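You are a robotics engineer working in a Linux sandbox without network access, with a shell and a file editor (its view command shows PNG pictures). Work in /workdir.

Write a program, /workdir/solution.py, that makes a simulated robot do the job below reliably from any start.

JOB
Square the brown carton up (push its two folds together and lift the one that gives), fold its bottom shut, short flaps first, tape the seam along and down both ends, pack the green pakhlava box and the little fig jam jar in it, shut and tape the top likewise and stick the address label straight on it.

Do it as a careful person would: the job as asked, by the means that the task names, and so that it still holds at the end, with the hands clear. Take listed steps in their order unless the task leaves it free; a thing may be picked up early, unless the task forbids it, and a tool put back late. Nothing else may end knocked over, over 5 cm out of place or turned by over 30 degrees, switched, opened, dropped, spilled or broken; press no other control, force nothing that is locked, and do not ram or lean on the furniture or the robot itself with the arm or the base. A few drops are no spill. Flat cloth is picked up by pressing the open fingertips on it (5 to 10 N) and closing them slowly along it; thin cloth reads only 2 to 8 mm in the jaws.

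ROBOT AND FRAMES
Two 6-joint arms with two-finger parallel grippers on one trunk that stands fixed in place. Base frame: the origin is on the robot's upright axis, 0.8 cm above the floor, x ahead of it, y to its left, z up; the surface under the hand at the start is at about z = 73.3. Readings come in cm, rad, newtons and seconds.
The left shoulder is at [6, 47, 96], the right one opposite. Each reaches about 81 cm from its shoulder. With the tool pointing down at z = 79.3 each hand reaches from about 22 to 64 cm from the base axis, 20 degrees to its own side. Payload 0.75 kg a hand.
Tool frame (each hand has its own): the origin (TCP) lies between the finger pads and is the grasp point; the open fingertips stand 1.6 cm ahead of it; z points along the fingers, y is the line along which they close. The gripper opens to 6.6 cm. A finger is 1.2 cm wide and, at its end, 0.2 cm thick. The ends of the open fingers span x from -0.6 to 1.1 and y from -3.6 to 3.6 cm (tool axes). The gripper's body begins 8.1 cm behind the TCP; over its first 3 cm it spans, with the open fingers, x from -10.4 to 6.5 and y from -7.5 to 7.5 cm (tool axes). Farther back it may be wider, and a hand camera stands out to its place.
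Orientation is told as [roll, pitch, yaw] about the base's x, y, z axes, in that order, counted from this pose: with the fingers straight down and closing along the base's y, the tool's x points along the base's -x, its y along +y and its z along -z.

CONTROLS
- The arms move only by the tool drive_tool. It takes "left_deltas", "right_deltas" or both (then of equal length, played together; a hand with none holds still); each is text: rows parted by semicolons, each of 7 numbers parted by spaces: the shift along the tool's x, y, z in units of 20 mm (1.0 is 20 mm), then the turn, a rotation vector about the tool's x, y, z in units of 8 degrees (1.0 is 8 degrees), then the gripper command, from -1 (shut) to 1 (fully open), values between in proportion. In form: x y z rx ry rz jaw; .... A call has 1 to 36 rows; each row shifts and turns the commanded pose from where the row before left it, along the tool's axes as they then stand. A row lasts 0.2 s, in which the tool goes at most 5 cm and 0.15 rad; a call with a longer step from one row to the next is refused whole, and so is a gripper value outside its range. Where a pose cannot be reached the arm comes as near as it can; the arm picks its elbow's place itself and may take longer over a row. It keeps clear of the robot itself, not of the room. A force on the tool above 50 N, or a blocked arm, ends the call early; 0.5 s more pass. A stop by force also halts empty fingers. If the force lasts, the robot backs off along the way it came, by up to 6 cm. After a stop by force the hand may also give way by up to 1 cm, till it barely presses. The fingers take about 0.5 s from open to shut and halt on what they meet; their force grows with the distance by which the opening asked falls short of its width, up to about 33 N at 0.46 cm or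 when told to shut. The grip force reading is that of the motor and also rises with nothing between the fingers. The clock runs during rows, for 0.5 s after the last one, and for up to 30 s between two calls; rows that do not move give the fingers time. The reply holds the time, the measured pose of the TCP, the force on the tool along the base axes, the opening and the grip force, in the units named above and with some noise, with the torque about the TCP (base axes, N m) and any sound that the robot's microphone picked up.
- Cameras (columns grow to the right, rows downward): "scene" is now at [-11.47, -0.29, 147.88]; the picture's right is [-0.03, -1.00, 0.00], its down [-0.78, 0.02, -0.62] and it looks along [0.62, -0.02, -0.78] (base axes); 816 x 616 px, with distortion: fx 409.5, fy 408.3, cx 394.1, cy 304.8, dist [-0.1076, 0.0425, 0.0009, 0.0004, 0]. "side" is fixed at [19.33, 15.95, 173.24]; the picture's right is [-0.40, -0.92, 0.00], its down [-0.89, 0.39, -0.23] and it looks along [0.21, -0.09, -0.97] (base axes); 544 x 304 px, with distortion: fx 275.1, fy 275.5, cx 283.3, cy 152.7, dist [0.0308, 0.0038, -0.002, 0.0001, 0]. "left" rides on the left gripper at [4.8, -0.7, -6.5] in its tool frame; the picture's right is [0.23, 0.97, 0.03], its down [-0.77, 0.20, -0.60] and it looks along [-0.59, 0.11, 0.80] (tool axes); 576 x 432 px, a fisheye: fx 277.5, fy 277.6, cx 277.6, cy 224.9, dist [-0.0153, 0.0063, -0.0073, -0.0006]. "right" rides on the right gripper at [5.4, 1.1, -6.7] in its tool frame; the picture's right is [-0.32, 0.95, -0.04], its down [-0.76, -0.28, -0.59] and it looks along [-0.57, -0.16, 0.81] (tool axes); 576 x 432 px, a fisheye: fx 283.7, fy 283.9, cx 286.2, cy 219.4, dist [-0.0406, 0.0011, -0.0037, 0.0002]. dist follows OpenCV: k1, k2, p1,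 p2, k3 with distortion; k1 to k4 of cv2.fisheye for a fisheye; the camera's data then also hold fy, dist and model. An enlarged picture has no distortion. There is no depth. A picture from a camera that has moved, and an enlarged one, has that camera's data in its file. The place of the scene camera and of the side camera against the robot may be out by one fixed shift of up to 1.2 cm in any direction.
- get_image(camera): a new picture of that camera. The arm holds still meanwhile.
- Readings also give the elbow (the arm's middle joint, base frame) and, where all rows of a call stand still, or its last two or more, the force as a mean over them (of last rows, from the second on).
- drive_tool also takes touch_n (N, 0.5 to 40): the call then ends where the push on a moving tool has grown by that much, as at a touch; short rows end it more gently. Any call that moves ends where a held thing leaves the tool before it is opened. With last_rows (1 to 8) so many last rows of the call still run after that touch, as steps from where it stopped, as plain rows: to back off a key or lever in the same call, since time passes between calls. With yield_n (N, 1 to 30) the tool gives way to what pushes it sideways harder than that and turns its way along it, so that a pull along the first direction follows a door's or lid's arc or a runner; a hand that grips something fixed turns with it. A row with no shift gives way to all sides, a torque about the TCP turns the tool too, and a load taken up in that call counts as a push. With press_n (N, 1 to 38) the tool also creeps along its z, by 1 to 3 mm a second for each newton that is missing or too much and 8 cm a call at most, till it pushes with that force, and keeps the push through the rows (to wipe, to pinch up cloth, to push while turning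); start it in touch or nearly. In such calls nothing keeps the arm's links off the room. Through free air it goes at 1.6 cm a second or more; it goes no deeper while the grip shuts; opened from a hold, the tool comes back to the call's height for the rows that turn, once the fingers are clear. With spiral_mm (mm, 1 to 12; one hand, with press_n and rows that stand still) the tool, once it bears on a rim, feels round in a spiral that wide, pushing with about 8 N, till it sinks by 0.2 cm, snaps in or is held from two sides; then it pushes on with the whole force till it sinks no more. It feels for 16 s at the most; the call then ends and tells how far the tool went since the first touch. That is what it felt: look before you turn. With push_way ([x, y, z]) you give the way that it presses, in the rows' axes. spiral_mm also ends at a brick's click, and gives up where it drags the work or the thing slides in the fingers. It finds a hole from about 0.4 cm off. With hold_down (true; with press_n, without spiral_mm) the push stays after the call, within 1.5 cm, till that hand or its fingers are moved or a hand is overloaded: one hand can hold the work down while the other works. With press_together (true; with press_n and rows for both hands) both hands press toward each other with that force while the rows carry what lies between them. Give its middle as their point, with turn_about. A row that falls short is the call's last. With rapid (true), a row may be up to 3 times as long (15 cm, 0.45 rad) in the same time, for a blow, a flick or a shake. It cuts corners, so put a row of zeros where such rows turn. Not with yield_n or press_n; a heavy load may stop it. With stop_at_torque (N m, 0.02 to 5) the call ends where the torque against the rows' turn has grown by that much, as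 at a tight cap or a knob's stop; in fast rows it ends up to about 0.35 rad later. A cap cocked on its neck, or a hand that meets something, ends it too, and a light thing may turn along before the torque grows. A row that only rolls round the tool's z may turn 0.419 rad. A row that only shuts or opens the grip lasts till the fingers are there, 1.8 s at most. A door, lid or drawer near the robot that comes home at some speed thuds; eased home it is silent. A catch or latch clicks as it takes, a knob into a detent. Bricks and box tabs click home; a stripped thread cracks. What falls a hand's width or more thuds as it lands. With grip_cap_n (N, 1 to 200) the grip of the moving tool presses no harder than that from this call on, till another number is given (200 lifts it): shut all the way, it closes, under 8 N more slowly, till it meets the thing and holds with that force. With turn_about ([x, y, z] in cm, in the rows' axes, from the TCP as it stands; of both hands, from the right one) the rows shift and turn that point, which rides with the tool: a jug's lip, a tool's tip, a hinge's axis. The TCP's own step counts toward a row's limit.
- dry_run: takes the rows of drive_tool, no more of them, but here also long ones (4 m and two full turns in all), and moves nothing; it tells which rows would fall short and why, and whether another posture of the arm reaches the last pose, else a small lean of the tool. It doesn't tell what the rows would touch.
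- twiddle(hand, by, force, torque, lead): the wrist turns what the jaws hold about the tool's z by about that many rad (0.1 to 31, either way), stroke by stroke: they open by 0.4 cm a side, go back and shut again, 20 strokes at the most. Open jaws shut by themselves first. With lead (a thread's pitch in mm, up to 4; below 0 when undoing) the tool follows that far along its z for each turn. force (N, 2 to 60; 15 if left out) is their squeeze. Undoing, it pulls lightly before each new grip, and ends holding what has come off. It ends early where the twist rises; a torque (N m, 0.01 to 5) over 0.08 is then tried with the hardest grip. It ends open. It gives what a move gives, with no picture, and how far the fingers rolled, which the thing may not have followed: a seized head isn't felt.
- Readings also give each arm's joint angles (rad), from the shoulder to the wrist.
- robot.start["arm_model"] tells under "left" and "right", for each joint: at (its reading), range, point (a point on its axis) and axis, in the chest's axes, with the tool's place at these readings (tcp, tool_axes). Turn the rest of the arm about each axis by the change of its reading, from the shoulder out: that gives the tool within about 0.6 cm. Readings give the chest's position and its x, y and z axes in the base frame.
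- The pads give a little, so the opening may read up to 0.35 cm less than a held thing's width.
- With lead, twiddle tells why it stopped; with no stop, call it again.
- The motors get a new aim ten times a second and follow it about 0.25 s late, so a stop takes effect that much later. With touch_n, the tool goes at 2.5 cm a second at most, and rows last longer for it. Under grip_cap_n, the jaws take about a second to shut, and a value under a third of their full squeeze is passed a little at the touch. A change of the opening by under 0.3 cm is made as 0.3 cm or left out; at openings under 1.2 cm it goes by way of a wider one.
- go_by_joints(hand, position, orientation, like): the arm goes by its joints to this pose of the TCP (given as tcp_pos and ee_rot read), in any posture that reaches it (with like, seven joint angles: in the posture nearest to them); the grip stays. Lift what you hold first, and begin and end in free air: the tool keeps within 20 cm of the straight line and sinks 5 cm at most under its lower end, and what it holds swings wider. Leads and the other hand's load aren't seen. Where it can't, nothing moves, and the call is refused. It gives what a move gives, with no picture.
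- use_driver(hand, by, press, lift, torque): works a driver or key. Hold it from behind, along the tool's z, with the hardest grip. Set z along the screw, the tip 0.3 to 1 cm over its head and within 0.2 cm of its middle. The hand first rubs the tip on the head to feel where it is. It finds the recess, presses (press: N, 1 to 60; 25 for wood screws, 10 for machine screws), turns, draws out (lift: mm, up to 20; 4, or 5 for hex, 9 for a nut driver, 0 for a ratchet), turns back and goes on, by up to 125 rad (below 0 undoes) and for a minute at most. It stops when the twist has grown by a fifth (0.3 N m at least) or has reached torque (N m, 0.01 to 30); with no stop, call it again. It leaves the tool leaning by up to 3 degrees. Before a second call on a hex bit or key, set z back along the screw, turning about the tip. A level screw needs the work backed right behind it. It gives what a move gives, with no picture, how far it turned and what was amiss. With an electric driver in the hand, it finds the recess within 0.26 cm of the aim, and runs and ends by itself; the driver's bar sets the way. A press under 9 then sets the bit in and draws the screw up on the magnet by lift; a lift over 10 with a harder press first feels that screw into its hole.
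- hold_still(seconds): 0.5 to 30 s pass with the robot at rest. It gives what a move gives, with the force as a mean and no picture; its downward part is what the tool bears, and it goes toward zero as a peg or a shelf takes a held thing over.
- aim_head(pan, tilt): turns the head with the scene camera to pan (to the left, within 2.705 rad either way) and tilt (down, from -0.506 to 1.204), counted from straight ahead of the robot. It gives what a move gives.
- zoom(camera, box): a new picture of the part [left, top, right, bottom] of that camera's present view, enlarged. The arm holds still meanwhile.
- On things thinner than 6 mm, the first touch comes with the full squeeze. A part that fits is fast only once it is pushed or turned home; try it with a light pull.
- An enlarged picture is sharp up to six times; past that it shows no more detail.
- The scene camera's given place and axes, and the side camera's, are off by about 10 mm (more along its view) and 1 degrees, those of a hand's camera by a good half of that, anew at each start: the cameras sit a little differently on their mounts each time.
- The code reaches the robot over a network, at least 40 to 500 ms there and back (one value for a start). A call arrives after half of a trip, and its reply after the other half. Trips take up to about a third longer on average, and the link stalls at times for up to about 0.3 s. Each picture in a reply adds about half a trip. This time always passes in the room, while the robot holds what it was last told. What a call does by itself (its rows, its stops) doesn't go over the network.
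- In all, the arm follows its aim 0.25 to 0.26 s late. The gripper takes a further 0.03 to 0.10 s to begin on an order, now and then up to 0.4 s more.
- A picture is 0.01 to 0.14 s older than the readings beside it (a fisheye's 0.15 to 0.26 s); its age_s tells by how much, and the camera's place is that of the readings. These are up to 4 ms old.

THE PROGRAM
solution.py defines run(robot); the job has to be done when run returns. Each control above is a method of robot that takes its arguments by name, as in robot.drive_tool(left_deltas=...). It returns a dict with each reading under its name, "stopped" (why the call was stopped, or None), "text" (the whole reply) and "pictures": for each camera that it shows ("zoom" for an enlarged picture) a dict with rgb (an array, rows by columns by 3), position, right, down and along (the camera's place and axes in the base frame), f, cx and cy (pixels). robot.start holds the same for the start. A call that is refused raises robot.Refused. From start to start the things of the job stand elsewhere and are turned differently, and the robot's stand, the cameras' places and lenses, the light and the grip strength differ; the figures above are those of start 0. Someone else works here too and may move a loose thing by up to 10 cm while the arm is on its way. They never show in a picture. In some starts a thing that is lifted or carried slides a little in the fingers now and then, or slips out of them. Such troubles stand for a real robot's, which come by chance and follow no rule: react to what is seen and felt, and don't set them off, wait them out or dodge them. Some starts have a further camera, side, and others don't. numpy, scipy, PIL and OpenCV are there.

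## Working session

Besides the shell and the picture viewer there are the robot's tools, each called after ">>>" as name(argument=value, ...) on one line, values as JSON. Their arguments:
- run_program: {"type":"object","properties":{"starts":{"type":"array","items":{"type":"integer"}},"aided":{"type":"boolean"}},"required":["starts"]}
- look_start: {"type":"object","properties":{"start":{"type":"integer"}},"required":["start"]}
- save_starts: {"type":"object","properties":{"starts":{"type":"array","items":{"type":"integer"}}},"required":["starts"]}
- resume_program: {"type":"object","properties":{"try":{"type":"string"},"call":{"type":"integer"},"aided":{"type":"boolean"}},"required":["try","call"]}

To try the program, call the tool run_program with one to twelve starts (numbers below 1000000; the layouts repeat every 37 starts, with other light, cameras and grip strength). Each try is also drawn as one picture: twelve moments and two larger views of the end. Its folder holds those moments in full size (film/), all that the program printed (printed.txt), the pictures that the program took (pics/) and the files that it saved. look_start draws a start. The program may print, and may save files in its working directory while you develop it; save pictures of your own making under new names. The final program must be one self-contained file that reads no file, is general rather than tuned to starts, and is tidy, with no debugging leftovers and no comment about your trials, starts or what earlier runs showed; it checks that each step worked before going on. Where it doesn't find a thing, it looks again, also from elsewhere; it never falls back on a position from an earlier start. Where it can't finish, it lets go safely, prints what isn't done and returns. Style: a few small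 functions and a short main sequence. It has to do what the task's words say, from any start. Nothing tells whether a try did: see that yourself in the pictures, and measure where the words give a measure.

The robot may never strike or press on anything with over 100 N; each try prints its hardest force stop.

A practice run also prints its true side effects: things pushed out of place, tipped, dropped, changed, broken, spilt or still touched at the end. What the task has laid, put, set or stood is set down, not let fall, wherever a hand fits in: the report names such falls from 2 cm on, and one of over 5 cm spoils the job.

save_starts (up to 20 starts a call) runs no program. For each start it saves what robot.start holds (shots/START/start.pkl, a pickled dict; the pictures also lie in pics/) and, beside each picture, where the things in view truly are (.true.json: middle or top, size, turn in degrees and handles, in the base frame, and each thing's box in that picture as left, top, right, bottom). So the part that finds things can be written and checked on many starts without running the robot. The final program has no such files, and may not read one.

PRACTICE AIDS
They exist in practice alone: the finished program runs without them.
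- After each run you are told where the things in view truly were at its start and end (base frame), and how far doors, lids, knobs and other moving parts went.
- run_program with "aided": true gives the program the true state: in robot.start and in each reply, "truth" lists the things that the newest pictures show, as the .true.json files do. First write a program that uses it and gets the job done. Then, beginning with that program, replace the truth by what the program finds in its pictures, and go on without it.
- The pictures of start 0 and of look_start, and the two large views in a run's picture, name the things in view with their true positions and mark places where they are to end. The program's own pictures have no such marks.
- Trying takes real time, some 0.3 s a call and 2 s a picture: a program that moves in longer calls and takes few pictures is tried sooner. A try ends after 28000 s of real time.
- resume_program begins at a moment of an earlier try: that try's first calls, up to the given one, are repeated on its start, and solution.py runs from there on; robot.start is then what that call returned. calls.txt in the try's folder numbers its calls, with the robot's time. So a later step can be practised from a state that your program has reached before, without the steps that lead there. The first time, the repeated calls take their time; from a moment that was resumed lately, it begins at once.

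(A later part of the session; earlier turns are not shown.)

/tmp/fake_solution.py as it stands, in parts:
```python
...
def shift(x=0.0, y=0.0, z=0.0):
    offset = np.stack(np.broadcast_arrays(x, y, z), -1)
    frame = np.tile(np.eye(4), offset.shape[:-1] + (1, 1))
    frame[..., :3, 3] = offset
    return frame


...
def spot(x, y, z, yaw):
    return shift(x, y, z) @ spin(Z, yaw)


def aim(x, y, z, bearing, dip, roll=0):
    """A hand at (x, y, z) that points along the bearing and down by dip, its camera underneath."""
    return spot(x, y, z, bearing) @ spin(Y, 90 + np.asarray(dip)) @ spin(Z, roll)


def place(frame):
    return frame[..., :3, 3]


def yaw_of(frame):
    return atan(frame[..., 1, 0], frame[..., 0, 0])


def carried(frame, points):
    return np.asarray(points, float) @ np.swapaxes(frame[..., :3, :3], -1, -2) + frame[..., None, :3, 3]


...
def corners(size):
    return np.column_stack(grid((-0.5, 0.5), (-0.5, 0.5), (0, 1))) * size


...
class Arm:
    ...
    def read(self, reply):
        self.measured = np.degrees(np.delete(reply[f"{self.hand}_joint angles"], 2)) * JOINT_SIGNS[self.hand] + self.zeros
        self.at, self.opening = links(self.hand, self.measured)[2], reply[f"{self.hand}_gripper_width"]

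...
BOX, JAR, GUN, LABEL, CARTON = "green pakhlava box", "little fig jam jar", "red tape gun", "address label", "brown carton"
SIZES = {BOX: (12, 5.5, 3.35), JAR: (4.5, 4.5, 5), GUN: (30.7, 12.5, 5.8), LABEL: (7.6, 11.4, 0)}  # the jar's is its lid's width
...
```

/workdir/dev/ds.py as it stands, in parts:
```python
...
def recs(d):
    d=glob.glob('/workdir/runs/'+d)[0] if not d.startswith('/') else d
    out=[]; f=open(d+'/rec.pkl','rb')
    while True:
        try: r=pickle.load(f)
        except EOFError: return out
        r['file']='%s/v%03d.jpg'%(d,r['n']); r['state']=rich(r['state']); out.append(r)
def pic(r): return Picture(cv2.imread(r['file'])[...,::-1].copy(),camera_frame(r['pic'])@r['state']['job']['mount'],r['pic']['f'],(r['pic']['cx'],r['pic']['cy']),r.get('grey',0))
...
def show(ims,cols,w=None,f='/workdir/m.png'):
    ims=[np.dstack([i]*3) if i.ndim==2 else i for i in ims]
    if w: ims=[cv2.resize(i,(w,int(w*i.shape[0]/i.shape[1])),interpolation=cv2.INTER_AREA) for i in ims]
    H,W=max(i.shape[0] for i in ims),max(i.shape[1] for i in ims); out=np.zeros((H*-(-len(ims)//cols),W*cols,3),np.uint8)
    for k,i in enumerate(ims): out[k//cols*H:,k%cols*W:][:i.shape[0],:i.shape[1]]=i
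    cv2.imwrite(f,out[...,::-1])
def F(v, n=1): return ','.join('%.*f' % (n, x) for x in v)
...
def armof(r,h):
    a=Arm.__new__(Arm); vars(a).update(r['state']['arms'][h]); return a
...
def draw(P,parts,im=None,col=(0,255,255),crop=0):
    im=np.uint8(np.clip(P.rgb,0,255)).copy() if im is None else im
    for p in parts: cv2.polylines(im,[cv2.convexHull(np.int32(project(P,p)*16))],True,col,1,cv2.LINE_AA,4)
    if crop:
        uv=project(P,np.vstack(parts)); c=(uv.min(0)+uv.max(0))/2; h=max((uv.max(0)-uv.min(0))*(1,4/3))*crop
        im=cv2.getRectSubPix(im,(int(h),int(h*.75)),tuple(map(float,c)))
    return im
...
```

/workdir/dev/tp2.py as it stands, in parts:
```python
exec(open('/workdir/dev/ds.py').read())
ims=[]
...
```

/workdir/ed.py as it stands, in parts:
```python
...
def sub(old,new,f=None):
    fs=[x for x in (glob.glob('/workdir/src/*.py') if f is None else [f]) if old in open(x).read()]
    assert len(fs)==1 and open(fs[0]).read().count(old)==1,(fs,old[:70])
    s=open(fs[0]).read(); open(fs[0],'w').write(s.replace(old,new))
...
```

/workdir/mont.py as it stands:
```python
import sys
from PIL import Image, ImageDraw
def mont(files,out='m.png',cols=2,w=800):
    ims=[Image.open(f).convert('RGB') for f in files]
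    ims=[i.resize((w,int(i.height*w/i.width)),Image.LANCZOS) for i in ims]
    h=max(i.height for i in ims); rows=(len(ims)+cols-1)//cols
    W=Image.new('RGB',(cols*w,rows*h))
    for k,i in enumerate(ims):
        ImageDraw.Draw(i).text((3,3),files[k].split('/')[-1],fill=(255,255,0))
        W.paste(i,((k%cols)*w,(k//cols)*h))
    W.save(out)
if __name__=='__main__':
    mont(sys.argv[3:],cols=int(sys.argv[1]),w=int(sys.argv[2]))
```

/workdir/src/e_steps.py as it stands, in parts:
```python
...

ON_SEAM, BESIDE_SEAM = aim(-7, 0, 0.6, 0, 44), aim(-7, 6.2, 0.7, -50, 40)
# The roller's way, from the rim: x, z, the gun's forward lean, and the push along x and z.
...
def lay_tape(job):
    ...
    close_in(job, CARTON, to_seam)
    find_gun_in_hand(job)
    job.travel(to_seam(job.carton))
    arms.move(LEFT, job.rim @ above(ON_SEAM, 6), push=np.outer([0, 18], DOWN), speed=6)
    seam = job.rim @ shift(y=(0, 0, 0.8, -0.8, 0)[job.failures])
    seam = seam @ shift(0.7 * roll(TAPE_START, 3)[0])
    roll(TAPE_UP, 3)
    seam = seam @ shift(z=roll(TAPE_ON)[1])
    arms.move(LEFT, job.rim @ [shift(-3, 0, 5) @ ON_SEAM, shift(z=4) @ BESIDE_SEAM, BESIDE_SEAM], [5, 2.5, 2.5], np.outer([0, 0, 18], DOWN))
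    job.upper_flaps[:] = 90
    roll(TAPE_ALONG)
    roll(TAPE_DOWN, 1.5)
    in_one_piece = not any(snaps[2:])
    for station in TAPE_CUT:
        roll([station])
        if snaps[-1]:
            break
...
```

```bash
cd /workdir && cat src/z_dev.py; cat build.py; cat sm.sh lg.sh fk.sh; cat ed.py; cat dev/ds.py
```

```text
# ======================= DEV HOOK =======================
import pickle, traceback, time
np.set_printoptions(precision=1, suppress=True, linewidth=200)
_LOG = open('log.txt', 'w'); _REC = open('rec.pkl', 'wb'); _N = [CALL0, 0.0, '']
NAMES = 'ready survey room square t1 bshort bfar bnear blong btape t2 t3 slide spread box jar back tshort tfar tnear tlong ttape label'.split()
def log(*a): print(*a, file=_LOG, flush=True)
def F(v, n=1): return ','.join('%.*f' % (n, x) for x in v)
def FF(T): return F(place(T)) + '/%.0f' % yaw_of(T)
class Spy:
    def __init__(s, r): s.r = r; s.start = r.start; s.Refused = r.Refused; s.truth = {}
    def __getattr__(s, name):
        def f(**k):
            r = getattr(s.r, name)(**k); _N[0] += 1; _N[1] = r.get('clock', _N[1]); s.last = r
            if r.get('pictures') and name == 'zoom': s.truth = {t['name']: t for t in r.get('truth', [])}; s.pic = r['pictures']['zoom']; s.cam = k['camera']
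            return r
        return f
_call = Arms.call
def call(self, control, **k):
    try: _call(self, control, **k)
    finally:
        r = self.robot.last
        who = [f for f in traceback.extract_stack() if f.name not in ('call', 'spy', 'play', 'glide', 'move', 'run', '<lambda>', 'wait', 'attempt', 'sweep')][-1]
        hs = [h for h in HANDS if h + '_deltas' in k or k.get('hand') == h]
        extra = [l for l in r['text'].split('\n') if not l.startswith(('clock', 'left_', 'right_', 'left joints', 'right joints', 'chest', 'head', 'stops so'))]
        log('  .', _N[0], '%s:%d' % (who.name, who.lineno), *['%s e=%s r%.0f F=%s w%.1f' % (h[0], F(place(self[h].at - self[h].pose)), norm(difference(self[h].at, self[h].pose)[3:]), F(r.get(h + '_ft_force', []), 0), self[h].opening) for h in hs], *([] if FAKE else extra))
        a = self[RIGHT]
        if who.name == 'roll': log('    roller', F(place(inv(JOB.rim) @ a.at @ a.nose)), 'q', F(a.measured, 0))
        if who.name == 'open_to': log('    chord', '%.2f' % norm(place(a.at @ shift(y=-a.opening / 2) - self[LEFT].at @ shift(-0.5))))
        if _N[2] in OPT.get('trace', '').split(','):
            look_at(JOB, CARTON); record(JOB, 'trace')
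            if CARTON in JOB.robot.truth: log('     ', _N[0], FF(inv(JOB.carton) @ true_carton(JOB)), true_text(JOB))
Arms.call = call
def true_carton(job):
    T = job.robot.truth; c = T.get(CARTON)
    if not c: return None
    st = job.stance; yaw = wrap(c['yaw'] + 70, 180) - 70
    th = [t['now'] for n, t in T.items() if n.endswith(('left wall', 'right wall'))] + [180 - t['now'] for n, t in T.items() if n.endswith('back wall')] + [88]
    return spot(*c['centre'][:2], job.table, yaw) @ shift(7.5 * cos(th[0]), {2: 7.7, 4: -7.7}.get(st, 0))
def true_text(job):
    T = job.robot.truth; c = T.get(CARTON)
    if not c: return ''
    dz = c['centre'][2] - job.table - [.2, .2, 12.7, 15.6, 5.3][job.stance]; dt = c.get('tilt', 0) - [0, 0, 90, 180, 90][job.stance]
    return ('dz%.1f tilt %s ' % (dz, dt) if abs(dz) > .55 or abs(dt) > 1 else '') + ' '.join(sorted(''.join(w[0] for w in n.split()[2:4])[::-1] + '=%d' % t['now'] for n, t in T.items() if abs(t.get('now', 0)) > 2.5 and 'back wall' not in n))
def record(job, kind, **extra):
    if FAKE: return
    cv2.imwrite('v%03d.jpg' % _N[0], np.ascontiguousarray(job.robot.pic['rgb'][..., ::-1]), [cv2.IMWRITE_JPEG_QUALITY, 96, cv2.IMWRITE_JPEG_SAMPLING_FACTOR, cv2.IMWRITE_JPEG_SAMPLING_FACTOR_444])
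    pickle.dump(dict(n=_N[0], kind=kind, cam=job.robot.cam, step=_N[2], pic={k: v for k, v in job.robot.pic.items() if k != 'rgb'}, truth=job.robot.truth, state=snapshot(job), **extra), _REC); _REC.flush()
def plain(v):
    if isinstance(v, Block): return ('B', v.frame, v.size)
    if isinstance(v, Load): return ('L', [plain(x) for x in v])
    if isinstance(v, dict): return {k: plain(x) for k, x in v.items() if k != 'rgb'}
    if isinstance(v, list): return [plain(x) for x in v]
    return v
def rich(v):
    if isinstance(v, tuple) and len(v) == 2 and isinstance(v[0], str): return Load(*rich(v[1]))
    if isinstance(v, tuple) and len(v) == 3 and isinstance(v[0], str): return Block(*v[1:])
    if isinstance(v, dict): return {k: rich(x) for k, x in v.items()}
    if isinstance(v, list): return [rich(x) for x in v]
    return v
def snapshot(job): return plain(dict(job={k: v for k, v in vars(job).items() if k not in ('robot', 'arms')}, arms={h: vars(a) for h, a in job.arms.items()}))
def wrapped(name, after):
    inner = globals()[name]
    def f(*a):
        out = inner(*a)
        try: after(out, *a)
        except Exception as e: log('hook error', name, repr(e))
        return out
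    globals()[name] = f
def _located(out, job, picture, model):
    q, f, v = out; record(job, model.name, frame=picture.frame, grey=picture.grey, result=out); t = job.robot.truth.get(model.name)
    T = None if not t else true_carton(job) if model.name == CARTON else spot(*t['centre'], t['yaw'])
    log(' ', _N[0], 'SEE', model.name.split()[-1], job.robot.cam[0], 'q%.2f' % q, FF(f), 'd', FF(inv(model.frame) @ f), 'v', F(v[:1] if model.name == CARTON else v * 100, 0), *(['err', F(place(f - T)[:2]) + '/%.1f' % wrap(yaw_of(f) - yaw_of(T), 180), true_text(job) if model.name == CARTON else ''] if t else []))
wrapped('locate', _located)
def _gun(out, job):
    a = job.arms[RIGHT]; record(job, 'held ' + GUN); log('  gun: grip', F(place(a.load.grip)), 'dip %.0f' % atan(-a.load.grip[2, 2], a.load.grip[0, 2]))
wrapped('find_gun_in_hand', _gun)
def _tape(out, picture, xs, zs):
    c = [np.log(np.median(colours_at(picture, xs, y + np.linspace(-0.8, 0.8, 9), zs), 0) + 4) for y in (-4.8, 0, 4.8)]; d = c[1] - (c[0] + c[2]) / 2
    if np.size(xs) == 1 and zs[1] > -2: record(JOB, 'tape', frame=JOB.rim @ picture.frame)
    log('  TAPE %.0f' % np.mean(xs), '%.2f' % (d @ (2, -1, 0)), F(d * 100, 0), out)
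wrapped('shows_tape', _tape)
def _packed(out, job, name): record(job, 'packed ' + name); log('  PACKED', out)
wrapped('is_packed', _packed)
wrapped('calibrate', lambda out, job: log('CAL cam', F(difference(job.mount, np.eye(4)), 2), *[F(a.zeros, 2) for a in job.arms.values()]))
wrapped('choose_spots', lambda out, job: log('  work', FF(job.work_spot), 'pack', FF(job.pack_spot), 'edge', FF(job.edge), 'table %.2f' % job.table, *[F(job.things[n].size) for n in (BOX, JAR)]))
wrapped('roomiest', lambda i, *rooms: log('  rooms', traceback.extract_stack()[-3].name, i, F(np.array(rooms)[:, i])))
wrapped('best_fit', lambda out, signs, shape, spans: spans == [4, 4, 30] and log('  LABEL', F(out), '%.2f' % np.average(signs, weights=shape(*out))))
_back = back_off
def back_off(job):
    import sys
    log('RETRY', sys.exc_info()[1]); _back(job)
if FAKE:
    def find(job, name, leeway=0):
        look_at(job, name)
        if name == CARTON:
            if job.angle < 9: job.carton = true_carton(job)
            return job.carton
        if _N[2] == 'survey':
            t = job.robot.truth[name]; job.things[name] = Block(spot(*t['centre'][:2], job.table + 7.5 * (name == LABEL), t['yaw']), np.array(t['size']) * ((.83, .83, 1) if name == JAR else 1))
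        return job.things[name].frame
    def find_table(job): look(job, (45, 0, 74), 9); job.table = job.robot.truth[CARTON]['foot_top_z'][0]; job.edge = spot(np.clip(place(true_carton(job))[0] - 13, 21, 31.5), -5, job.table, 0)
    def see_fingertips(picture, arm, reach): return [(t, project(picture, place(arm.at @ shift(*t)))) for t in np.array([(0, 3, 0), (0, -3, 0)])]
    _feel = feel_table
    def feel_table(job):
        t = job.table
        with suppress(Trouble): _feel(job)
        job.table = t
        rise(job, 10, LEFT)
    def find_gun_in_hand(job): job.arms[RIGHT].load = job.arms[RIGHT].load._replace(grip=aim(-2.9, -1.75, 1, 0, 60, 180))
    def confirm_flaps(job, which, angle): job.upper_flaps[which] = angle
    def is_packed(job, name): job.park(); return True
    find_stance = check_label = shows_tape = lambda *a: True
def run(robot):
    global JOB
    spy = Spy(robot)
    if RESUME: spy.start = spy.hold_still(seconds=0.5)
    JOB = job = Job(spy); first = 0
    if RESUME:
        s = rich(pickle.loads(RESUME)); vars(job).update(s['job']); first = NAMES.index(FROM)
        job.lens['rgb'] = np.zeros((616, 816, 3), np.uint8)
        for h in HANDS: vars(job.arms[h]).update(s['arms'][h]); job.arms[h].read(spy.start)
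    try:
        for name, (_, *step) in list(zip(NAMES, STEPS, strict=True))[first:]:
            _N[2] = name; log('STEP', name, _N[0], 't=%.0f' % _N[1]); pickle.dump((_N[0], snapshot(job)), open('at_%s.pkl' % name, 'wb'))
            if name == UNTIL: break
            attempt(job, *step)
        log('DONE', _N[0], 't=%.0f' % _N[1])
    except Exception as e:
        log('FAILED', _N[2], repr(e), [(f.name, f.lineno) for f in traceback.extract_tb(e.__traceback__)[1:]])
        if isinstance(e, Trouble): give_up(job)
    if not FAKE and job.carton is not None:
        look_at(job, CARTON); record(job, 'end')
"""build.py [final] | [fake] [until=STEP] [from=RUN:STEP]"""
import sys,glob,pickle
a=dict((x.split('=')+[''])[:2] for x in sys.argv[1:])
src=''.join(open(f).read() for f in sorted(glob.glob('/workdir/src/[a-y]_*.py')))
if 'final' not in a:
    res,frm,n=None,None,0
    if 'from' in a:
        run,frm=a['from'].split(':'); d=glob.glob(f'/workdir/runs/{run}*')[0]; n,s=pickle.load(open(f'{d}/at_{frm}.pkl','rb')); res=pickle.dumps(s); print('resume',d.split('/')[-1],'call',n)
    src+=f"\nFAKE={'fake' in a}; UNTIL={a.get('until')!r}; FROM={frm!r}; CALL0={n}; OPT={a!r}\nRESUME={res!r}\n"+open('/workdir/src/z_dev.py').read()+(open('/workdir/'+a['x']).read() if 'x' in a else '')
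open('/tmp/fake_solution.py' if 'fake' in a else '/workdir/solution.py','w').write(src)
#!/bin/bash
cd /workdir; python3 dev/sm.py "$@"
#!/bin/bash
# lg.sh RUN [fromstep] : short log of every start ; lg.sh RUN_startN from to : with the moves
cd /workdir
short() { sed -E 's/,7[345]\.[0-9]\//\//g; s/,-?0.0\//\//; s/(wl=[0-9]+) wr=[0-9]+/\1/; s/ bb=90 bf=90( bl=(89|90))?( br=(89|90))?//' | cut -c1-${W:-200}; }
if [ -n "$3" ]; then sed -n "/STEP $2 /,/STEP $3 /p" runs/$1*/log.txt | grep -v '^  END\| d -\?0.0,-\?0.0,-\?0.0/-\?0 ' | short; else
for d in runs/$1*; do echo "== $d"; sed -n "/STEP ${2:-square} /,\$p" $d/log.txt | grep -v '^  \. \|rooms\| d -\?0.0,-\?0.0,-\?0.0/-\?0 \|^   th \|^floor\|^  END' | short | sed -E 's/ CARTON / /; s/^STEP ([a-z0-9]+) .*/@\1/' | tr '\n' ';' | sed 's/@/\n/g; s/;  */; /g'; echo; done; fi
#!/bin/bash
cd /workdir; python3 build.py fake; export OMP_NUM_THREADS=1 OPENBLAS_NUM_THREADS=1
printf '%s\n' ${@:-$(seq 0 19)} | xargs -P2 -n1 python3 dev/fake2.py | sort -n | sed -E 's/,7[345]\.[0-9]\//\//g; s/cpu [0-9]+ //; s/ (survey.r.q4|(room|.tape).r.q5)=0//g; s/ table [^|]*//'
"""helper: from ed import sub; sub(file, old, new)"""
import glob
def sub(old,new,f=None):
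    fs=[x for x in (glob.glob('/workdir/src/*.py') if f is None else [f]) if old in open(x).read()]
    assert len(fs)==1 and open(fs[0]).read().count(old)==1,(fs,old[:70])
    s=open(fs[0]).read(); open(fs[0],'w').write(s.replace(old,new))
def fun(name,new):
    """replace a top-level function"""
    import re
    for f in sorted(glob.glob('/workdir/src/[a-y]_*.py')):
        s=open(f).read(); m=re.search(r'^def %s\(.*?(?=^\S|\Z)'%name,s,re.S|re.M)
        if m: open(f,'w').write(s[:m.start()]+(new.strip('\n')+'\n\n\n' if new.strip() else '')+s[m.end():]); return
    raise KeyError(name)
"""dataset helpers"""
import glob,pickle,sys,os
exec(''.join(open(f).read() for f in sorted(glob.glob('/workdir/src/[a-y]_*.py'))))
np.set_printoptions(precision=2,suppress=True,linewidth=200)
def rich(v):
    if isinstance(v, tuple) and len(v) == 2 and isinstance(v[0], str): return Load(*rich(v[1]))
    if isinstance(v, tuple) and len(v) == 3 and isinstance(v[0], str): return Block(*v[1:])
    if isinstance(v, dict): return {k: rich(x) for k, x in v.items()}
    if isinstance(v, list): return [rich(x) for x in v]
    return v
def recs(d):
    d=glob.glob('/workdir/runs/'+d)[0] if not d.startswith('/') else d
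    out=[]; f=open(d+'/rec.pkl','rb')
    while True:
        try: r=pickle.load(f)
        except EOFError: return out
        r['file']='%s/v%03d.jpg'%(d,r['n']); r['state']=rich(r['state']); out.append(r)
def pic(r): return Picture(cv2.imread(r['file'])[...,::-1].copy(),camera_frame(r['pic'])@r['state']['job']['mount'],r['pic']['f'],(r['pic']['cx'],r['pic']['cy']),r.get('grey',0))
def rectify(c,frame,w,h,res):
    i,j=np.meshgrid(np.arange(int(w*res)),np.arange(int(h*res)))
    uv=project(c,carried(frame,np.stack([i/res-w/2,h/2-j/res,0*i],-1))).astype(np.float32)
    return cv2.remap(np.ascontiguousarray(c.rgb),uv[...,0],uv[...,1],cv2.INTER_CUBIC)
def show(ims,cols,w=None,f='/workdir/m.png'):
    ims=[np.dstack([i]*3) if i.ndim==2 else i for i in ims]
    if w: ims=[cv2.resize(i,(w,int(w*i.shape[0]/i.shape[1])),interpolation=cv2.INTER_AREA) for i in ims]
    H,W=max(i.shape[0] for i in ims),max(i.shape[1] for i in ims); out=np.zeros((H*-(-len(ims)//cols),W*cols,3),np.uint8)
    for k,i in enumerate(ims): out[k//cols*H:,k%cols*W:][:i.shape[0],:i.shape[1]]=i
    cv2.imwrite(f,out[...,::-1])
def F(v, n=1): return ','.join('%.*f' % (n, x) for x in v)
def FF(T): return F(place(T)) + '/%.0f' % yaw_of(T)
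def armof(r,h):
    a=Arm.__new__(Arm); vars(a).update(r['state']['arms'][h]); return a
def jobof(r):
    j=Job.__new__(Job); vars(j).update(r['state']['job']); j.arms={h:armof(r,h) for h in HANDS}; return j
def true_state(r):
    """frame, angle, flaps of the carton in a record"""
    T=r['truth']; J=r['state']['job']; c=T[CARTON]; st=J['stance']; yaw=wrap(c['yaw']+70,180)-70
    th=([t['now'] for n,t in T.items() if n.endswith(('left wall','right wall'))]+[180-t['now'] for n,t in T.items() if n.endswith('back wall')]+[88])[0]
    fl=J['flaps'].copy()
    for e,en,order in((0,'bottom',('left','right','back','front')),(1,'top',('left','right','front','back'))):
        for i,s in enumerate(order):
            t=T.get(f'brown carton {s} {en} flap')
            if t: fl[e,i]=t['now']
    return spot(*c['centre'][:2],r['table'],yaw)@shift(7.5*cos(th),{2:7.7,4:-7.7}.get(st,0)),th,fl
def allrecs(*pats):
    for p in pats:
        for d in sorted(glob.glob('/workdir/runs/'+p)):
            R=recs(d); z=[r['truth'][CARTON]['foot_top_z'][0] for r in R if r['kind']=='wide' and CARTON in r['truth']][0]
            for r in R: r['table']=z; r['run']=d.split('/')[-1].replace('start','')
            yield R
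def cyl(r,z0,z1): return np.array([(r*cos(a),r*sin(a),z) for a in range(0,360,20) for z in(z0,z1)])
def draw(P,parts,im=None,col=(0,255,255),crop=0):
    im=np.uint8(np.clip(P.rgb,0,255)).copy() if im is None else im
    for p in parts: cv2.polylines(im,[cv2.convexHull(np.int32(project(P,p)*16))],True,col,1,cv2.LINE_AA,4)
    if crop:
        uv=project(P,np.vstack(parts)); c=(uv.min(0)+uv.max(0))/2; h=max((uv.max(0)-uv.min(0))*(1,4/3))*crop
        im=cv2.getRectSubPix(im,(int(h),int(h*.75)),tuple(map(float,c)))
    return im
def prep(R):
    w=[r for r in R if r['kind']=='wide'][1]; P=pic(w); t=rectify(P,spot(50,-5,74,-90),110,34,2).reshape(-1,3); grey=np.float32(np.median(t[t.min(1)>np.median(t.min(1))],0))
    for r in R: r['grey']=grey
    P=fpic(w); t=tints(P); s=np.float32(np.where(t[...,2]>-.45,1,-1))
    x,yaw=best_fit(s,lambda x,yaw: silhouette(P,[np.vstack([carried(spot(26+x,-5,w['table'],yaw),[(0,-45,0),(0,45,0)]),[(50,-50,74),(50,40,74)]])]),[10,10])
    for r in R: r['edge']=spot(26+x,-5,w['table'],yaw)
def fpic(r): P=pic(r); return P._replace(rgb=blur(np.float32(P.rgb),1))
def vjob(r):
    j=jobof(r); j.edge=r['edge']; j.table=r['table']; return j
```

```bash
cd /workdir && cp -r src src_088 && cat > /tmp/e.py <<'EOF'
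from ed import *
sub("ON_SEAM, BESIDE_SEAM = aim(-7, 0, 0.6, 0, 44), aim(-7, 6.2, 0.7, -50, 40)",
    "ON_SEAM, BESIDE_SEAM = aim(-7, 0, 0.6, 0, 44), aim(-6.5, 5.2, 0.6, -42, 40, -65) @ shift(y=2.5)")
sub("shift(z=4) @ BESIDE_SEAM, BESIDE_SEAM], [5, 2.5, 2.5],", "shift(0, 1.5, 6) @ BESIDE_SEAM, BESIDE_SEAM], 5,")
EOF
PYTHONPATH=. python3 /tmp/e.py; ./fk.sh; ls runs/088_start6/v35* runs/088_start6/v36* runs/088_start6/v37*; W=170 ./lg.sh 088_start6 label xx | head -60
```

```text
0 work 43.0,-14.0/-59 pack 35.8,-2.0/-59 edge 31.5,-5.0/0| DONE 343 t=735 ready.r.q4=0 ttape.r.q1=0 label.both.gap=-2.9
1 work 43.0,-16.0/-59 pack 35.8,-4.0/-59 edge 31.5,-5.0/0| DONE 337 t=713 ready.r.q4=0 btape.l.q2=0 label.both.gap=-2.9
2 work 41.5,-12.0/-56 pack 35.9,-3.7/-56 edge 31.4,-5.0/0| DONE 345 t=752 ready.r.q4=0 label.both.gap=-2.9
3 work 43.0,-14.0/-59 pack 35.8,-2.0/-59 edge 28.4,-5.0/0| DONE 338 t=729 ready.r.q4=0 label.both.gap=-2.9
4 work 43.0,-14.0/-59 pack 35.8,-2.0/-59 edge 31.5,-5.0/0| DONE 333 t=717 ready.r.q4=0 jar.l.addre=0.1 ttape.r.q1=0 label.both.gap=-2.9
5 work 40.0,-12.0/-56 pack 34.4,-3.7/-56 edge 25.6,-5.0/0| DONE 338 t=719 ready.r.q4=0 jar.l.q3=0 label.both.gap=-2.9
6 work 43.0,-14.0/-59 pack 35.8,-2.0/-59 edge 31.5,-5.0/0| DONE 332 t=716 ready.r.q4=0 ttape.r.q1=0 label.both.gap=-2.9
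7 work 43.0,-14.0/-59 pack 35.8,-2.0/-59 edge 28.5,-5.0/0| DONE 337 t=722 ready.r.q4=0 ttape.r.q3=0 ttape.r.q1=0 label.both.gap=-2.9
8 work 40.0,-10.0/-53 pack 34.0,-2.0/-53 edge 27.1,-5.0/0| DONE 337 t=722 ready.r.q4=0 bshort.r.q2=0 blong.r.q2=0 label.both.gap=-2.9
9 work 43.0,-14.0/-59 pack 35.8,-2.0/-59 edge 27.8,-5.0/0| DONE 337 t=713 ready.r.q4=0 ttape.r.q1=0 label.both.gap=-2.9
10 work 40.0,-12.0/-56 pack 34.4,-3.7/-56 edge 29.3,-5.0/0| DONE 341 t=734 ready.r.q4=0 box.l.littl=0.2 label.both.gap=-2.9
11 work 43.0,-14.0/-59 pack 35.8,-2.0/-59 edge 31.5,-5.0/0| DONE 336 t=700 ready.r.q4=0 survey.l.q2=0 square.l.q1=0 ttape.r.q3=0 ttape.r.q1=0 label.both.gap=-2.9
12 work 40.0,-12.0/-56 pack 34.4,-3.7/-56 edge 28.0,-5.0/0| DONE 337 t=716 ready.r.q4=0 btape.r.q3=0 jar.l.q3=0 ttape.r.q3=0 label.both.gap=-2.9
13 work 43.0,-14.0/-59 pack 36.8,-3.7/-59 edge 31.5,-5.0/0| DONE 344 t=747 ready.r.q4=0 square.l.q1=0 back.l.q3=0 label.both.gap=-2.9
14 work 40.0,-14.0/-59 pack 33.8,-3.7/-59 edge 27.3,-5.0/0| DONE 327 t=705 ready.r.q4=0 back.l.q3=0 label.both.gap=-2.9
15 work 43.0,-14.0/-59 pack 35.8,-2.0/-59 edge 31.5,-5.0/0| DONE 337 t=724 ready.r.q4=0 ttape.r.q1=0 label.both.gap=-2.9
16 work 37.0,-12.0/-53 pack 32.2,-5.6/-53 edge 24.1,-5.0/0| DONE 337 t=716 ready.r.q4=0 square.l.q1=0 label.both.gap=-2.9
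17 work 40.0,-12.0/-56 pack 34.4,-3.7/-56 edge 26.3,-5.0/0| DONE 336 t=708 ready.r.q4=0 label.both.gap=-2.9
18 work 43.0,-14.0/-59 pack 35.8,-2.0/-59 edge 28.6,-5.0/0| DONE 343 t=739 ready.r.q4=0 label.both.gap=-2.9
19 work 43.0,-14.0/-59 pack 35.8,-2.0/-59 edge 24.5,-5.0/0| DONE 344 t=756 ready.r.q4=0 btape.r.q3=0 jar.l.q3=0 ttape.r.q3=0 ttape.r.q1=0 label.both.gap=-2.9
runs/088_start6/v350.jpg
runs/088_start6/v351.jpg
runs/088_start6/v353.jpg
runs/088_start6/v357.jpg
runs/088_start6/v359.jpg
runs/088_start6/v366.jpg
runs/088_start6/v370.jpg
runs/088_start6/v372.jpg
runs/088_start6/v376.jpg
runs/088_start6/v378.jpg
STEP label 350 t=908
  rooms to_label 5 10.5,8.0,5.2,3.3
  . 352 travel:395 l e=0.0,-0.3,-0.1 r0 F=2,-1,4 w3.1
  . 354 take_label:1391 l e=-0.2,-0.2,-0.3 r0 F=-5,2,4 w3.1
  . 355 grip:424 l e=-0.1,-0.2,0.4 r1 F=-13,7,14 w0.2
  . 356 take_label:1394 l e=-0.1,-0.3,-0.5 r0 F=-1,0,-7 w0.0
  . 358 travel:395 l e=-0.2,-0.4,0.1 r0 F=-8,8,2 w0.0 r e=-0.1,0.2,0.0 r0 F=-9,-3,0 w3.2
  359 SEE carton s q1.32 42.8,-13.6/-54 d -0.0,0.1/-0 v 90 err -0.2,0.7/1.6 tb=90 tf=90 tl=90 tr=90 wl=89
  . 360 stick_label:1404 l e=-0.1,-0.3,0.3 r0 F=-8,8,6 w0.0
  . 361 stick_label:1405 r e=-0.1,1.1,1.0 r1 F=3,5,17 w2.9
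  . 362 stick_label:1407 l e=0.0,-0.2,-0.4 r0 F=8,-8,-6 w1.3
  . 363 stick_label:1408 r e=-0.2,0.1,0.1 r0 F=-2,-2,14 w2.9
  . 364 rise:963 l e=0.0,-0.2,-0.2 r0 F=8,-7,-5 w1.3 r e=-0.1,0.1,-0.1 r1 F=1,1,-4 w2.9
  . 365 travel:395 l e=-0.1,-0.1,-0.2 r1 F=7,-4,2 w1.3 r e=0.1,0.0,-0.1 r0 F=5,0,-0 w2.9
  366 SEE carton s q1.36 42.8,-13.6/-54 d -0.0,-0.1/0 v 90 err -0.3,0.8/1.9 tb=90 tf=90 tl=90 tr=90 wl=89
  LABEL 1.7,-1.5,21.7 0.81
RETRY the label is askew
  . 368 rise:963 l e=0.0,0.0,-0.4 r0 F=0,-1,-6 w1.3
  . 369 rise:963 r e=0.0,0.2,-0.1 r0 F=1,0,-4 w2.9
  370 SEE label s q1.11 53.3,25.9,80.6/-96 d 0.0,-0.1/1 v 100,100 err 10.7,38.3/30.4 
  rooms to_label 5 10.2,7.8,5.1,3.3
  . 371 travel:395 l e=-0.0,-0.4,-0.0 r0 F=3,-1,3 w2.9
  . 373 take_label:1391 l e=-0.3,-0.2,-0.2 r0 F=-4,1,5 w2.9
  . 374 grip:424 l e=-0.3,-0.2,-0.4 r1 F=-6,2,3 w0.0
  . 375 take_label:1394 l e=-0.2,-0.2,-0.3 r0 F=-1,-0,-6 w0.0
  376 SEE carton s q1.37 42.8,-13.7/-54 d 0.1,0.0/-0 v 90 err -0.2,0.7/1.7 bl=89 tb=90 tf=90 tl=90 tr=90 wl=89
  . 377 travel:395 l e=-0.2,-0.3,0.0 r0 F=-7,7,3 w0.0 r e=-0.3,0.1,-0.0 r0 F=-10,-2,-0 w2.9
  378 SEE carton s q1.39 42.9,-13.7/-54 d 0.0,0.1/0 v 90 err -0.2,0.8/1.9 tb=90 tf=90 tl=90 tr=90 wl=89
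  . 379 stick_label:1404 l e=-0.2,-0.3,-0.0 r0 F=-6,6,4 w0.0
  . 380 stick_label:1405 r e=-0.1,0.2,0.4 r1 F=2,1,8 w2.9
  . 381 stick_label:1407 l e=-0.2,-0.3,-0.3 r0 F=9,-8,-6 w1.3
  . 382 stick_label:1408 r e=-0.0,0.1,0.3 r1 F=0,-1,16 w2.9
  . 383 rise:963 l e=0.0,-0.0,-0.0 r0 F=11,-7,-5 w1.3 r e=-0.1,0.2,-0.2 r0 F=1,2,-5 w2.9
  . 384 travel:395 l e=0.0,-0.4,-0.1 r0 F=7,-2,3 w1.3 r e=-0.0,-0.0,-0.1 r1 F=8,0,2 w2.9
  LABEL 1.2,-1.3,11.4 0.74
RETRY the label is askew
  . 387 rise:963 l e=-0.0,-0.2,-0.2 r0 F=1,-1,-5 w1.3
  . 388 rise:963 r e=-0.0,0.1,-0.1 r0 F=1,1,-4 w2.9
  rooms to_label 5 10.2,7.8,4.9,3.3
  . 390 travel:395 l e=0.0,-0.4,-0.0 r0 F=2,-2,3 w3.1
  . 392 take_label:1391 l e=-0.2,-0.3,-0.1 r0 F=-4,1,5 w3.1
  . 393 grip:424 l e=-0.2,-0.2,-0.1 r0 F=-6,2,5 w0.0
  . 394 take_label:1394 l e=-0.1,-0.2,-0.3 r0 F=-0,0,-6 w0.0
  395 SEE carton s q1.39 42.8,-13.7/-54 d -0.1,-0.1/0 v 90 err -0.3,0.6/2.0 bl=89 tb=87 tf=90 tl=91 tr=91 wl=89
  . 396 travel:395 l e=-0.1,-0.2,-0.1 r0 F=-8,7,1 w0.0 r e=-0.2,0.2,-0.0 r0 F=-9,-3,-1 w2.9
  397 SEE carton s q1.38 42.8,-13.6/-54 d -0.0,0.1/-0 v 90 err -0.2,0.7/1.6 tb=87 tf=90 tl=91 tr=91 wl=89
  . 398 stick_label:1404 l e=-0.2,-0.2,0.1 r0 F=-8,7,4 w0.0
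  . 399 stick_label:1405 r e=-0.2,0.2,0.3 r0 F=-4,-3,18 w2.8
  . 400 stick_label:1407 l e=-0.1,-0.2,-0.3 r0 F=9,-8,-6 w1.3
  . 401 stick_label:1408 r e=-0.1,0.1,0.3 r0 F=-3,-4,17 w2.9
  . 402 rise:963 l e=0.1,-0.1,-0.2 r0 F=10,-7,-5 w1.3 r e=-0.0,0.0,-0.2 r0 F=1,-0,-5 w2.9
  . 403 travel:395 l e=-0.1,-0.2,-0.1 r0 F=7,-5,3 w1.3 r e=-0.1,0.2,-0.2 r0 F=8,2,2 w2.9
  404 SEE carton s q1.41 42.9,-13.7/-54 d 0.1,-0.0/0 v 90 err -0.2,0.6/1.9 tb=87 tf=90 tl=90 tr=91 wl=89
  LABEL 1.2,-1.3,11.3 0.74
RETRY the label is askew
  . 406 rise:963 l e=0.1,-0.1,-0.2 r0 F=0,0,-5 w1.3
  . 407 rise:963 r e=-0.1,0.1,-0.1 r0 F=2,0,-4 w2.9
  rooms to_label 5 10.2,7.8,4.9,3.3
  . 409 travel:395 l e=0.1,-0.1,-0.1 r0 F=1,-1,3 w2.9
  . 411 take_label:1391 l e=-0.3,-0.1,-0.2 r0 F=-6,2,4 w2.9
```

```bash
cd /workdir && python3 mont.py 2 700 runs/088_start6/v353.jpg runs/088_start6/v357.jpg runs/088_start6/v359.jpg runs/088_start6/v366.jpg; python3 build.py from=088_start19:btape until=t2 trace=btape
```

```text
resume 088_start19 call 148
```

View /workdir/m.png

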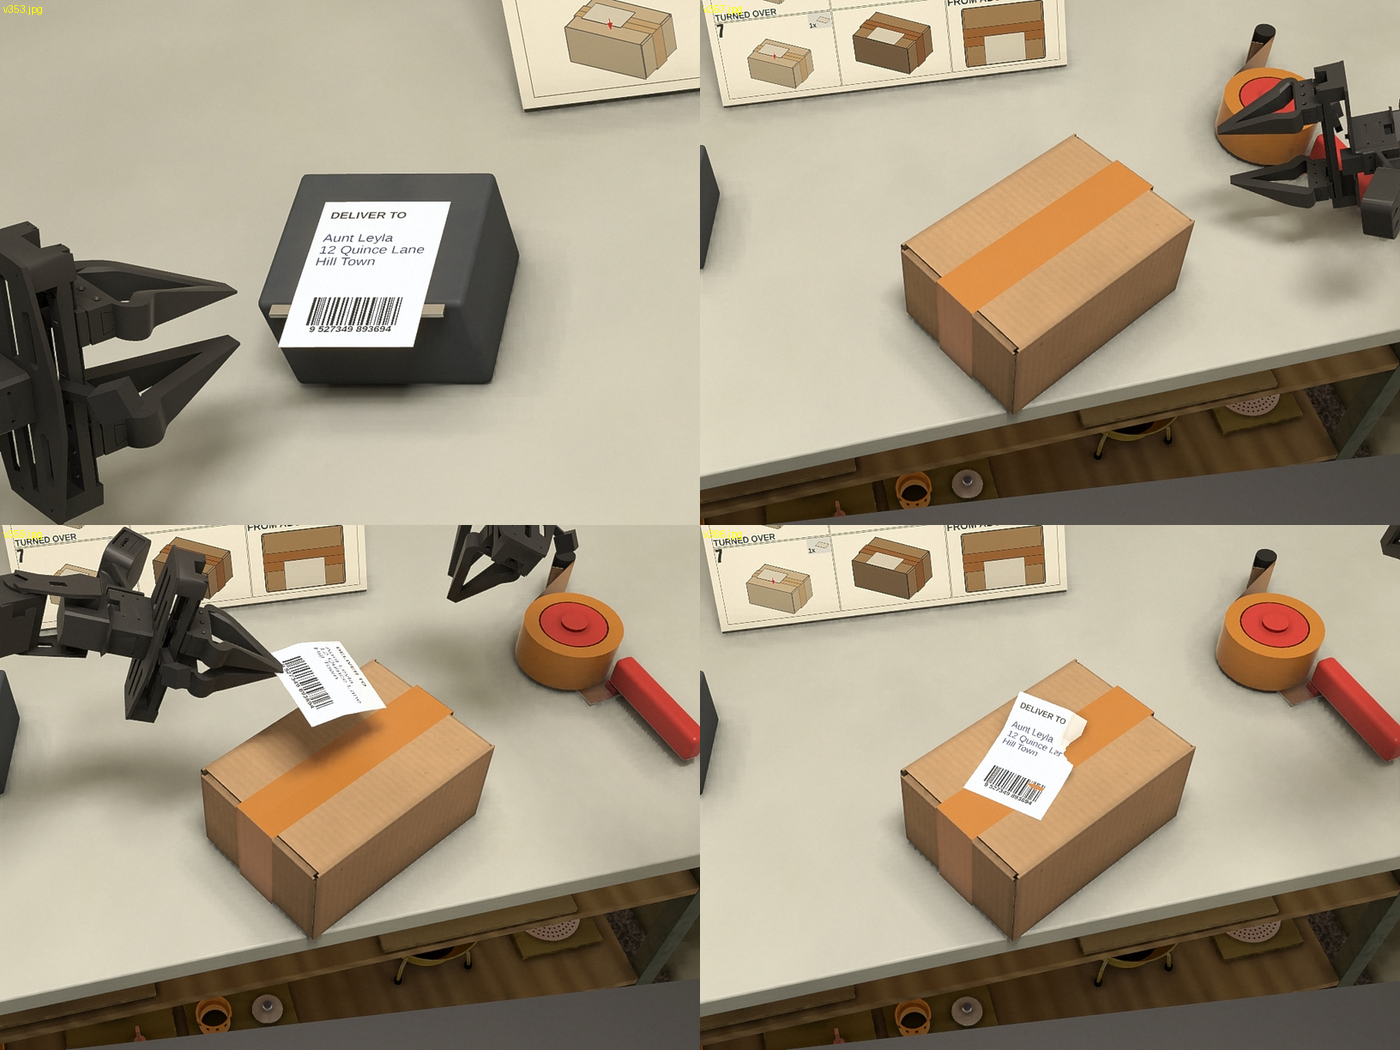

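```bash
cd /workdir && cat > /tmp/l.py <<'EOF'
exec(open('/workdir/dev/ds.py').read())
ims=[]
for d in sorted(glob.glob('/workdir/runs/08[78]_*')):
    R=[r for r in recs(d) if r['step']=='label']
    held=[r for r in R if r['state']['arms']['left']['load'].name==LABEL]
    r=held[1]; P=pic(r); a=armof(r,'left'); fr=a.at@inv(a.load.grip)
    im=draw(P,[carried(fr,corners(SIZES[LABEL]))],crop=1.7)
    im=cv2.resize(im,(340,255)); cv2.putText(im,d[-11:],(2,14),0,.5,(255,0,0),1); ims.append(im)
    lab=[x for x in R if x['kind']==LABEL and x['n']<held[0]['n']][-1]; t=lab['truth'].get(LABEL); f=lab['result'][1]
    print(d[-11:],F(place(inv(spot(*t['centre'],t['yaw']))@f),2), t['yaw'], yaw_of(f), t['size'], 'tab',lab['state']['job']['table'])
show(ims,4)
EOF
python3 /tmp/l.py
```

```text
087_start11 0.42,-0.24,-0.05 -87.0 -87.96548456949174 [7.6, 11.4, 0.0] tab 73.04892489374292
087_start14 0.06,0.23,0.06 -67.0 -66.679762976053 [7.6, 11.4, 0.0] tab 75.0628451778474
087_start15 0.38,-0.01,-0.08 -94.0 -95.12682586505372 [7.6, 11.4, 0.0] tab 73.31810119041644
087_start16 0.40,-0.82,0.03 -96.0 -96.85206801105281 [7.6, 11.4, 0.0] tab 75.0332987848555
087_start18 0.02,-0.76,-0.02 -107.0 -106.55981260256677 [7.6, 11.4, 0.0] tab 73.7809725224292
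/088_start0 0.11,0.43,-0.04 -91.0 -91.40518554172995 [7.6, 11.4, 0.0] tab 73.26052630009683
/088_start1 -0.22,-0.27,0.05 -85.0 -85.37040653001591 [7.6, 11.4, 0.0] tab 73.84996487782118
088_start17 -0.31,-0.81,0.17 -91.0 -90.53558854734544 [7.6, 11.4, 0.0] tab 74.06568828186067
088_start19 0.03,-1.07,0.06 -84.0 -84.35121373985885 [7.6, 11.4, 0.0] tab 73.2593743964003
/088_start6 -0.58,-1.18,-0.24 -97.0 -96.19291913999096 [7.6, 11.4, 0.0] tab 73.0611496068885
/088_start9 -0.50,-0.79,0.18 -91.0 -90.8529339213809 [7.6, 11.4, 0.0] tab 73.48347159429274
```

View /workdir/m.png

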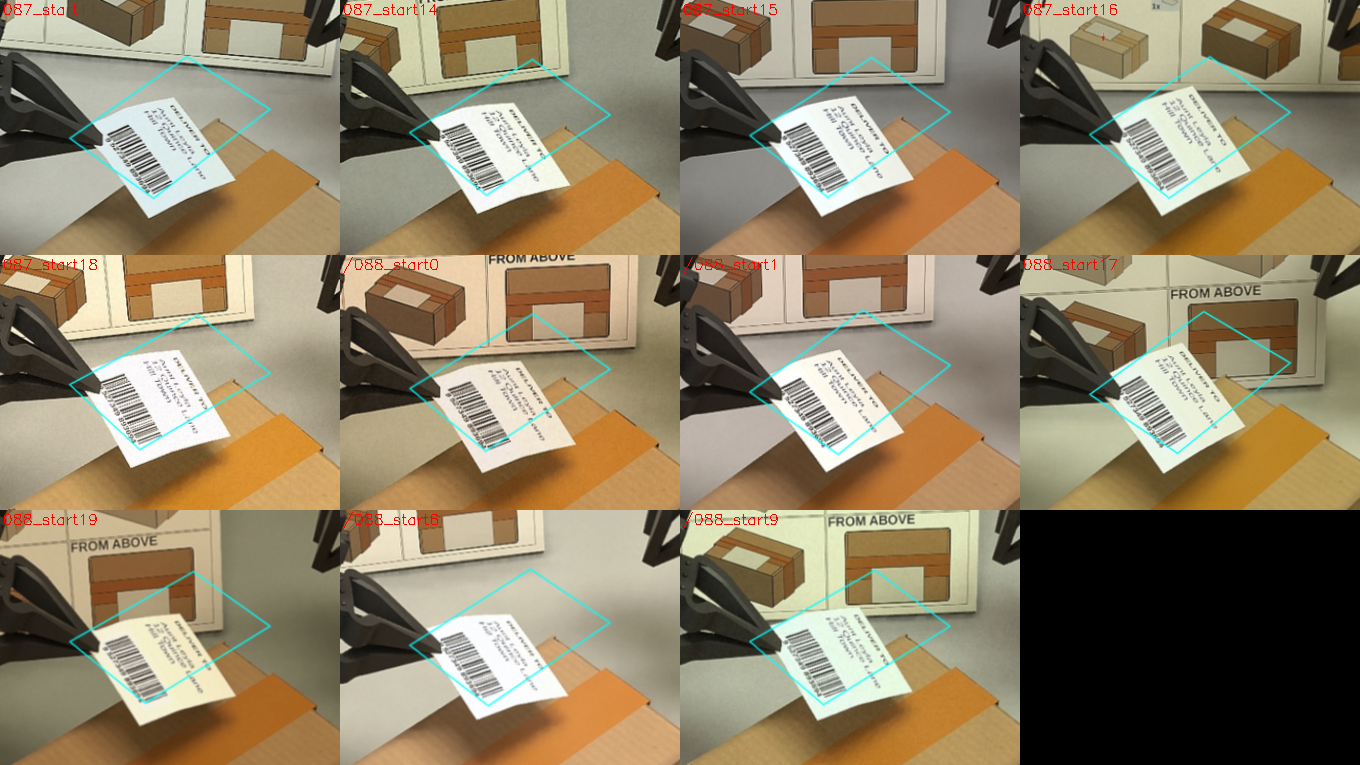

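>>> resume_program(try="088_start19", call=148, aided=true)

```text
start 19: the program ran to its end; ended at 470 s after 62 calls; force stops 0; side effects: none; picture: runs/089_start19/film.png
truly, at the start (base frame, cm): brown carton middle [35.8, -1.9, 73.4], turned -77.0 degrees; green pakhlava box middle [32.8, 35.6, 74.9], turned -9.0 degrees; brown carton inside top [31.4, -2.9, 81.1], turned -77.0 degrees; little fig jam jar middle [37.6, 24.9, 75.8], turned -67.0 degrees; address label middle [49.4, 33.5, 80.7], turned -84.0 degrees; brown carton left bottom flap middle [26.7, -0.4, 74.1], turned to 0.0 degrees (shut 90.0, open 0.0); brown carton front bottom flap middle [27.1, -3.9, 73.4], turned to 0.0 degrees (shut 90.0, open 0.0); brown carton left wall middle [35.0, 1.5, 74.1], turned to 2.0 degrees (shut 90.0, open 0.0); brown carton left top flap middle [43.3, 3.5, 74.1], turned to 0.0 degrees (shut 90.0, open 0.0); brown carton back bottom flap middle [30.5, -18.5, 74.3], turned to 0.0 degrees (shut 90.0, open 0.0); brown carton front top flap middle [44.4, 0.1, 73.4], turned to 0.0 degrees (shut 90.0, open 0.0); brown carton back wall middle [39.2, -16.5, 74.3], turned to 178.0 degrees (shut 90.0, open 0.0); label feeder middle [51.9, 33.7, 77.0], turned -84.0 degrees; brown carton back top flap middle [47.8, -14.5, 74.3], turned to 0.0 degrees (shut 90.0, open 0.0)
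truly, at the end (base frame, cm): brown carton middle [36.9, -16.6, 85.9], turned -57.0 degrees; green pakhlava box middle [32.8, 35.6, 74.9], turned -9.0 degrees; brown carton inside top [43.3, -12.4, 90.3], turned -57.0 degrees; little fig jam jar middle [37.6, 24.9, 75.8], turned -67.0 degrees; address label middle [49.4, 33.5, 80.7], turned -84.0 degrees; brown carton right wall middle [49.4, -21.8, 85.9], turned to 89.9 degrees (shut 90.0, open 0.0); brown carton right bottom flap middle [47.3, -18.6, 90.6], turned to 90.0 degrees (shut 90.0, open 0.0); brown carton right top flap middle [49.4, -21.8, 77.4], turned to 0.0 degrees (shut 90.0, open 0.0); brown carton front bottom flap middle [40.1, -14.5, 90.9], turned to 90.3 degrees (shut 90.0, open 0.0); brown carton back bottom flap middle [46.6, -10.3, 90.9], turned to 90.3 degrees (shut 90.0, open 0.0); red tape gun middle [46.0, -46.2, 76.1], turned -4.0 degrees; brown carton back wall middle [49.8, -8.2, 85.9], turned to 90.1 degrees (shut 90.0, open 0.0); brown carton front top flap middle [36.9, -16.5, 77.0], turned to 1.1 degrees (shut 90.0, open 0.0); brown carton left bottom flap middle [39.3, -6.2, 90.6], turned to 90.0 degrees (shut 90.0, open 0.0); brown carton back top flap middle [49.8, -8.2, 77.0], turned to -1.1 degrees (shut 90.0, open 0.0); label feeder middle [51.9, 33.7, 77.0], turned -84.0 degrees
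truly, parts that move: brown carton left bottom flap turns from 90 (shut) to 0 (open) degrees: 0 at the start, 0 to 115.3 on the way, 90 at the end; brown carton front bottom flap turns from 90 (shut) to 0 (open) degrees: 0 at the start, -1.4 to 90.3 on the way, 90.3 at the end; brown carton left wall turns from 90 (shut) to 0 (open) degrees: 2 at the start, 2 to 135 on the way, 89.9 at the end; brown carton left top flap turns from 90 (shut) to 0 (open) degrees: 0 at the start, 0 to 0 on the way, 0 at the end; brown carton back bottom flap turns from 90 (shut) to 0 (open) degrees: 0 at the start, -0.2 to 90.3 on the way, 90.3 at the end; brown carton front top flap turns from 90 (shut) to 0 (open) degrees: 0 at the start, -0.2 to 1.9 on the way, 1.1 at the end; brown carton back wall turns from 90 (shut) to 0 (open) degrees: 178 at the start, 45 to 178 on the way, 90.1 at the end; brown carton back top flap turns from 90 (shut) to 0 (open) degrees: 0 at the start, -1.2 to 0.2 on the way, -1.1 at the end
```

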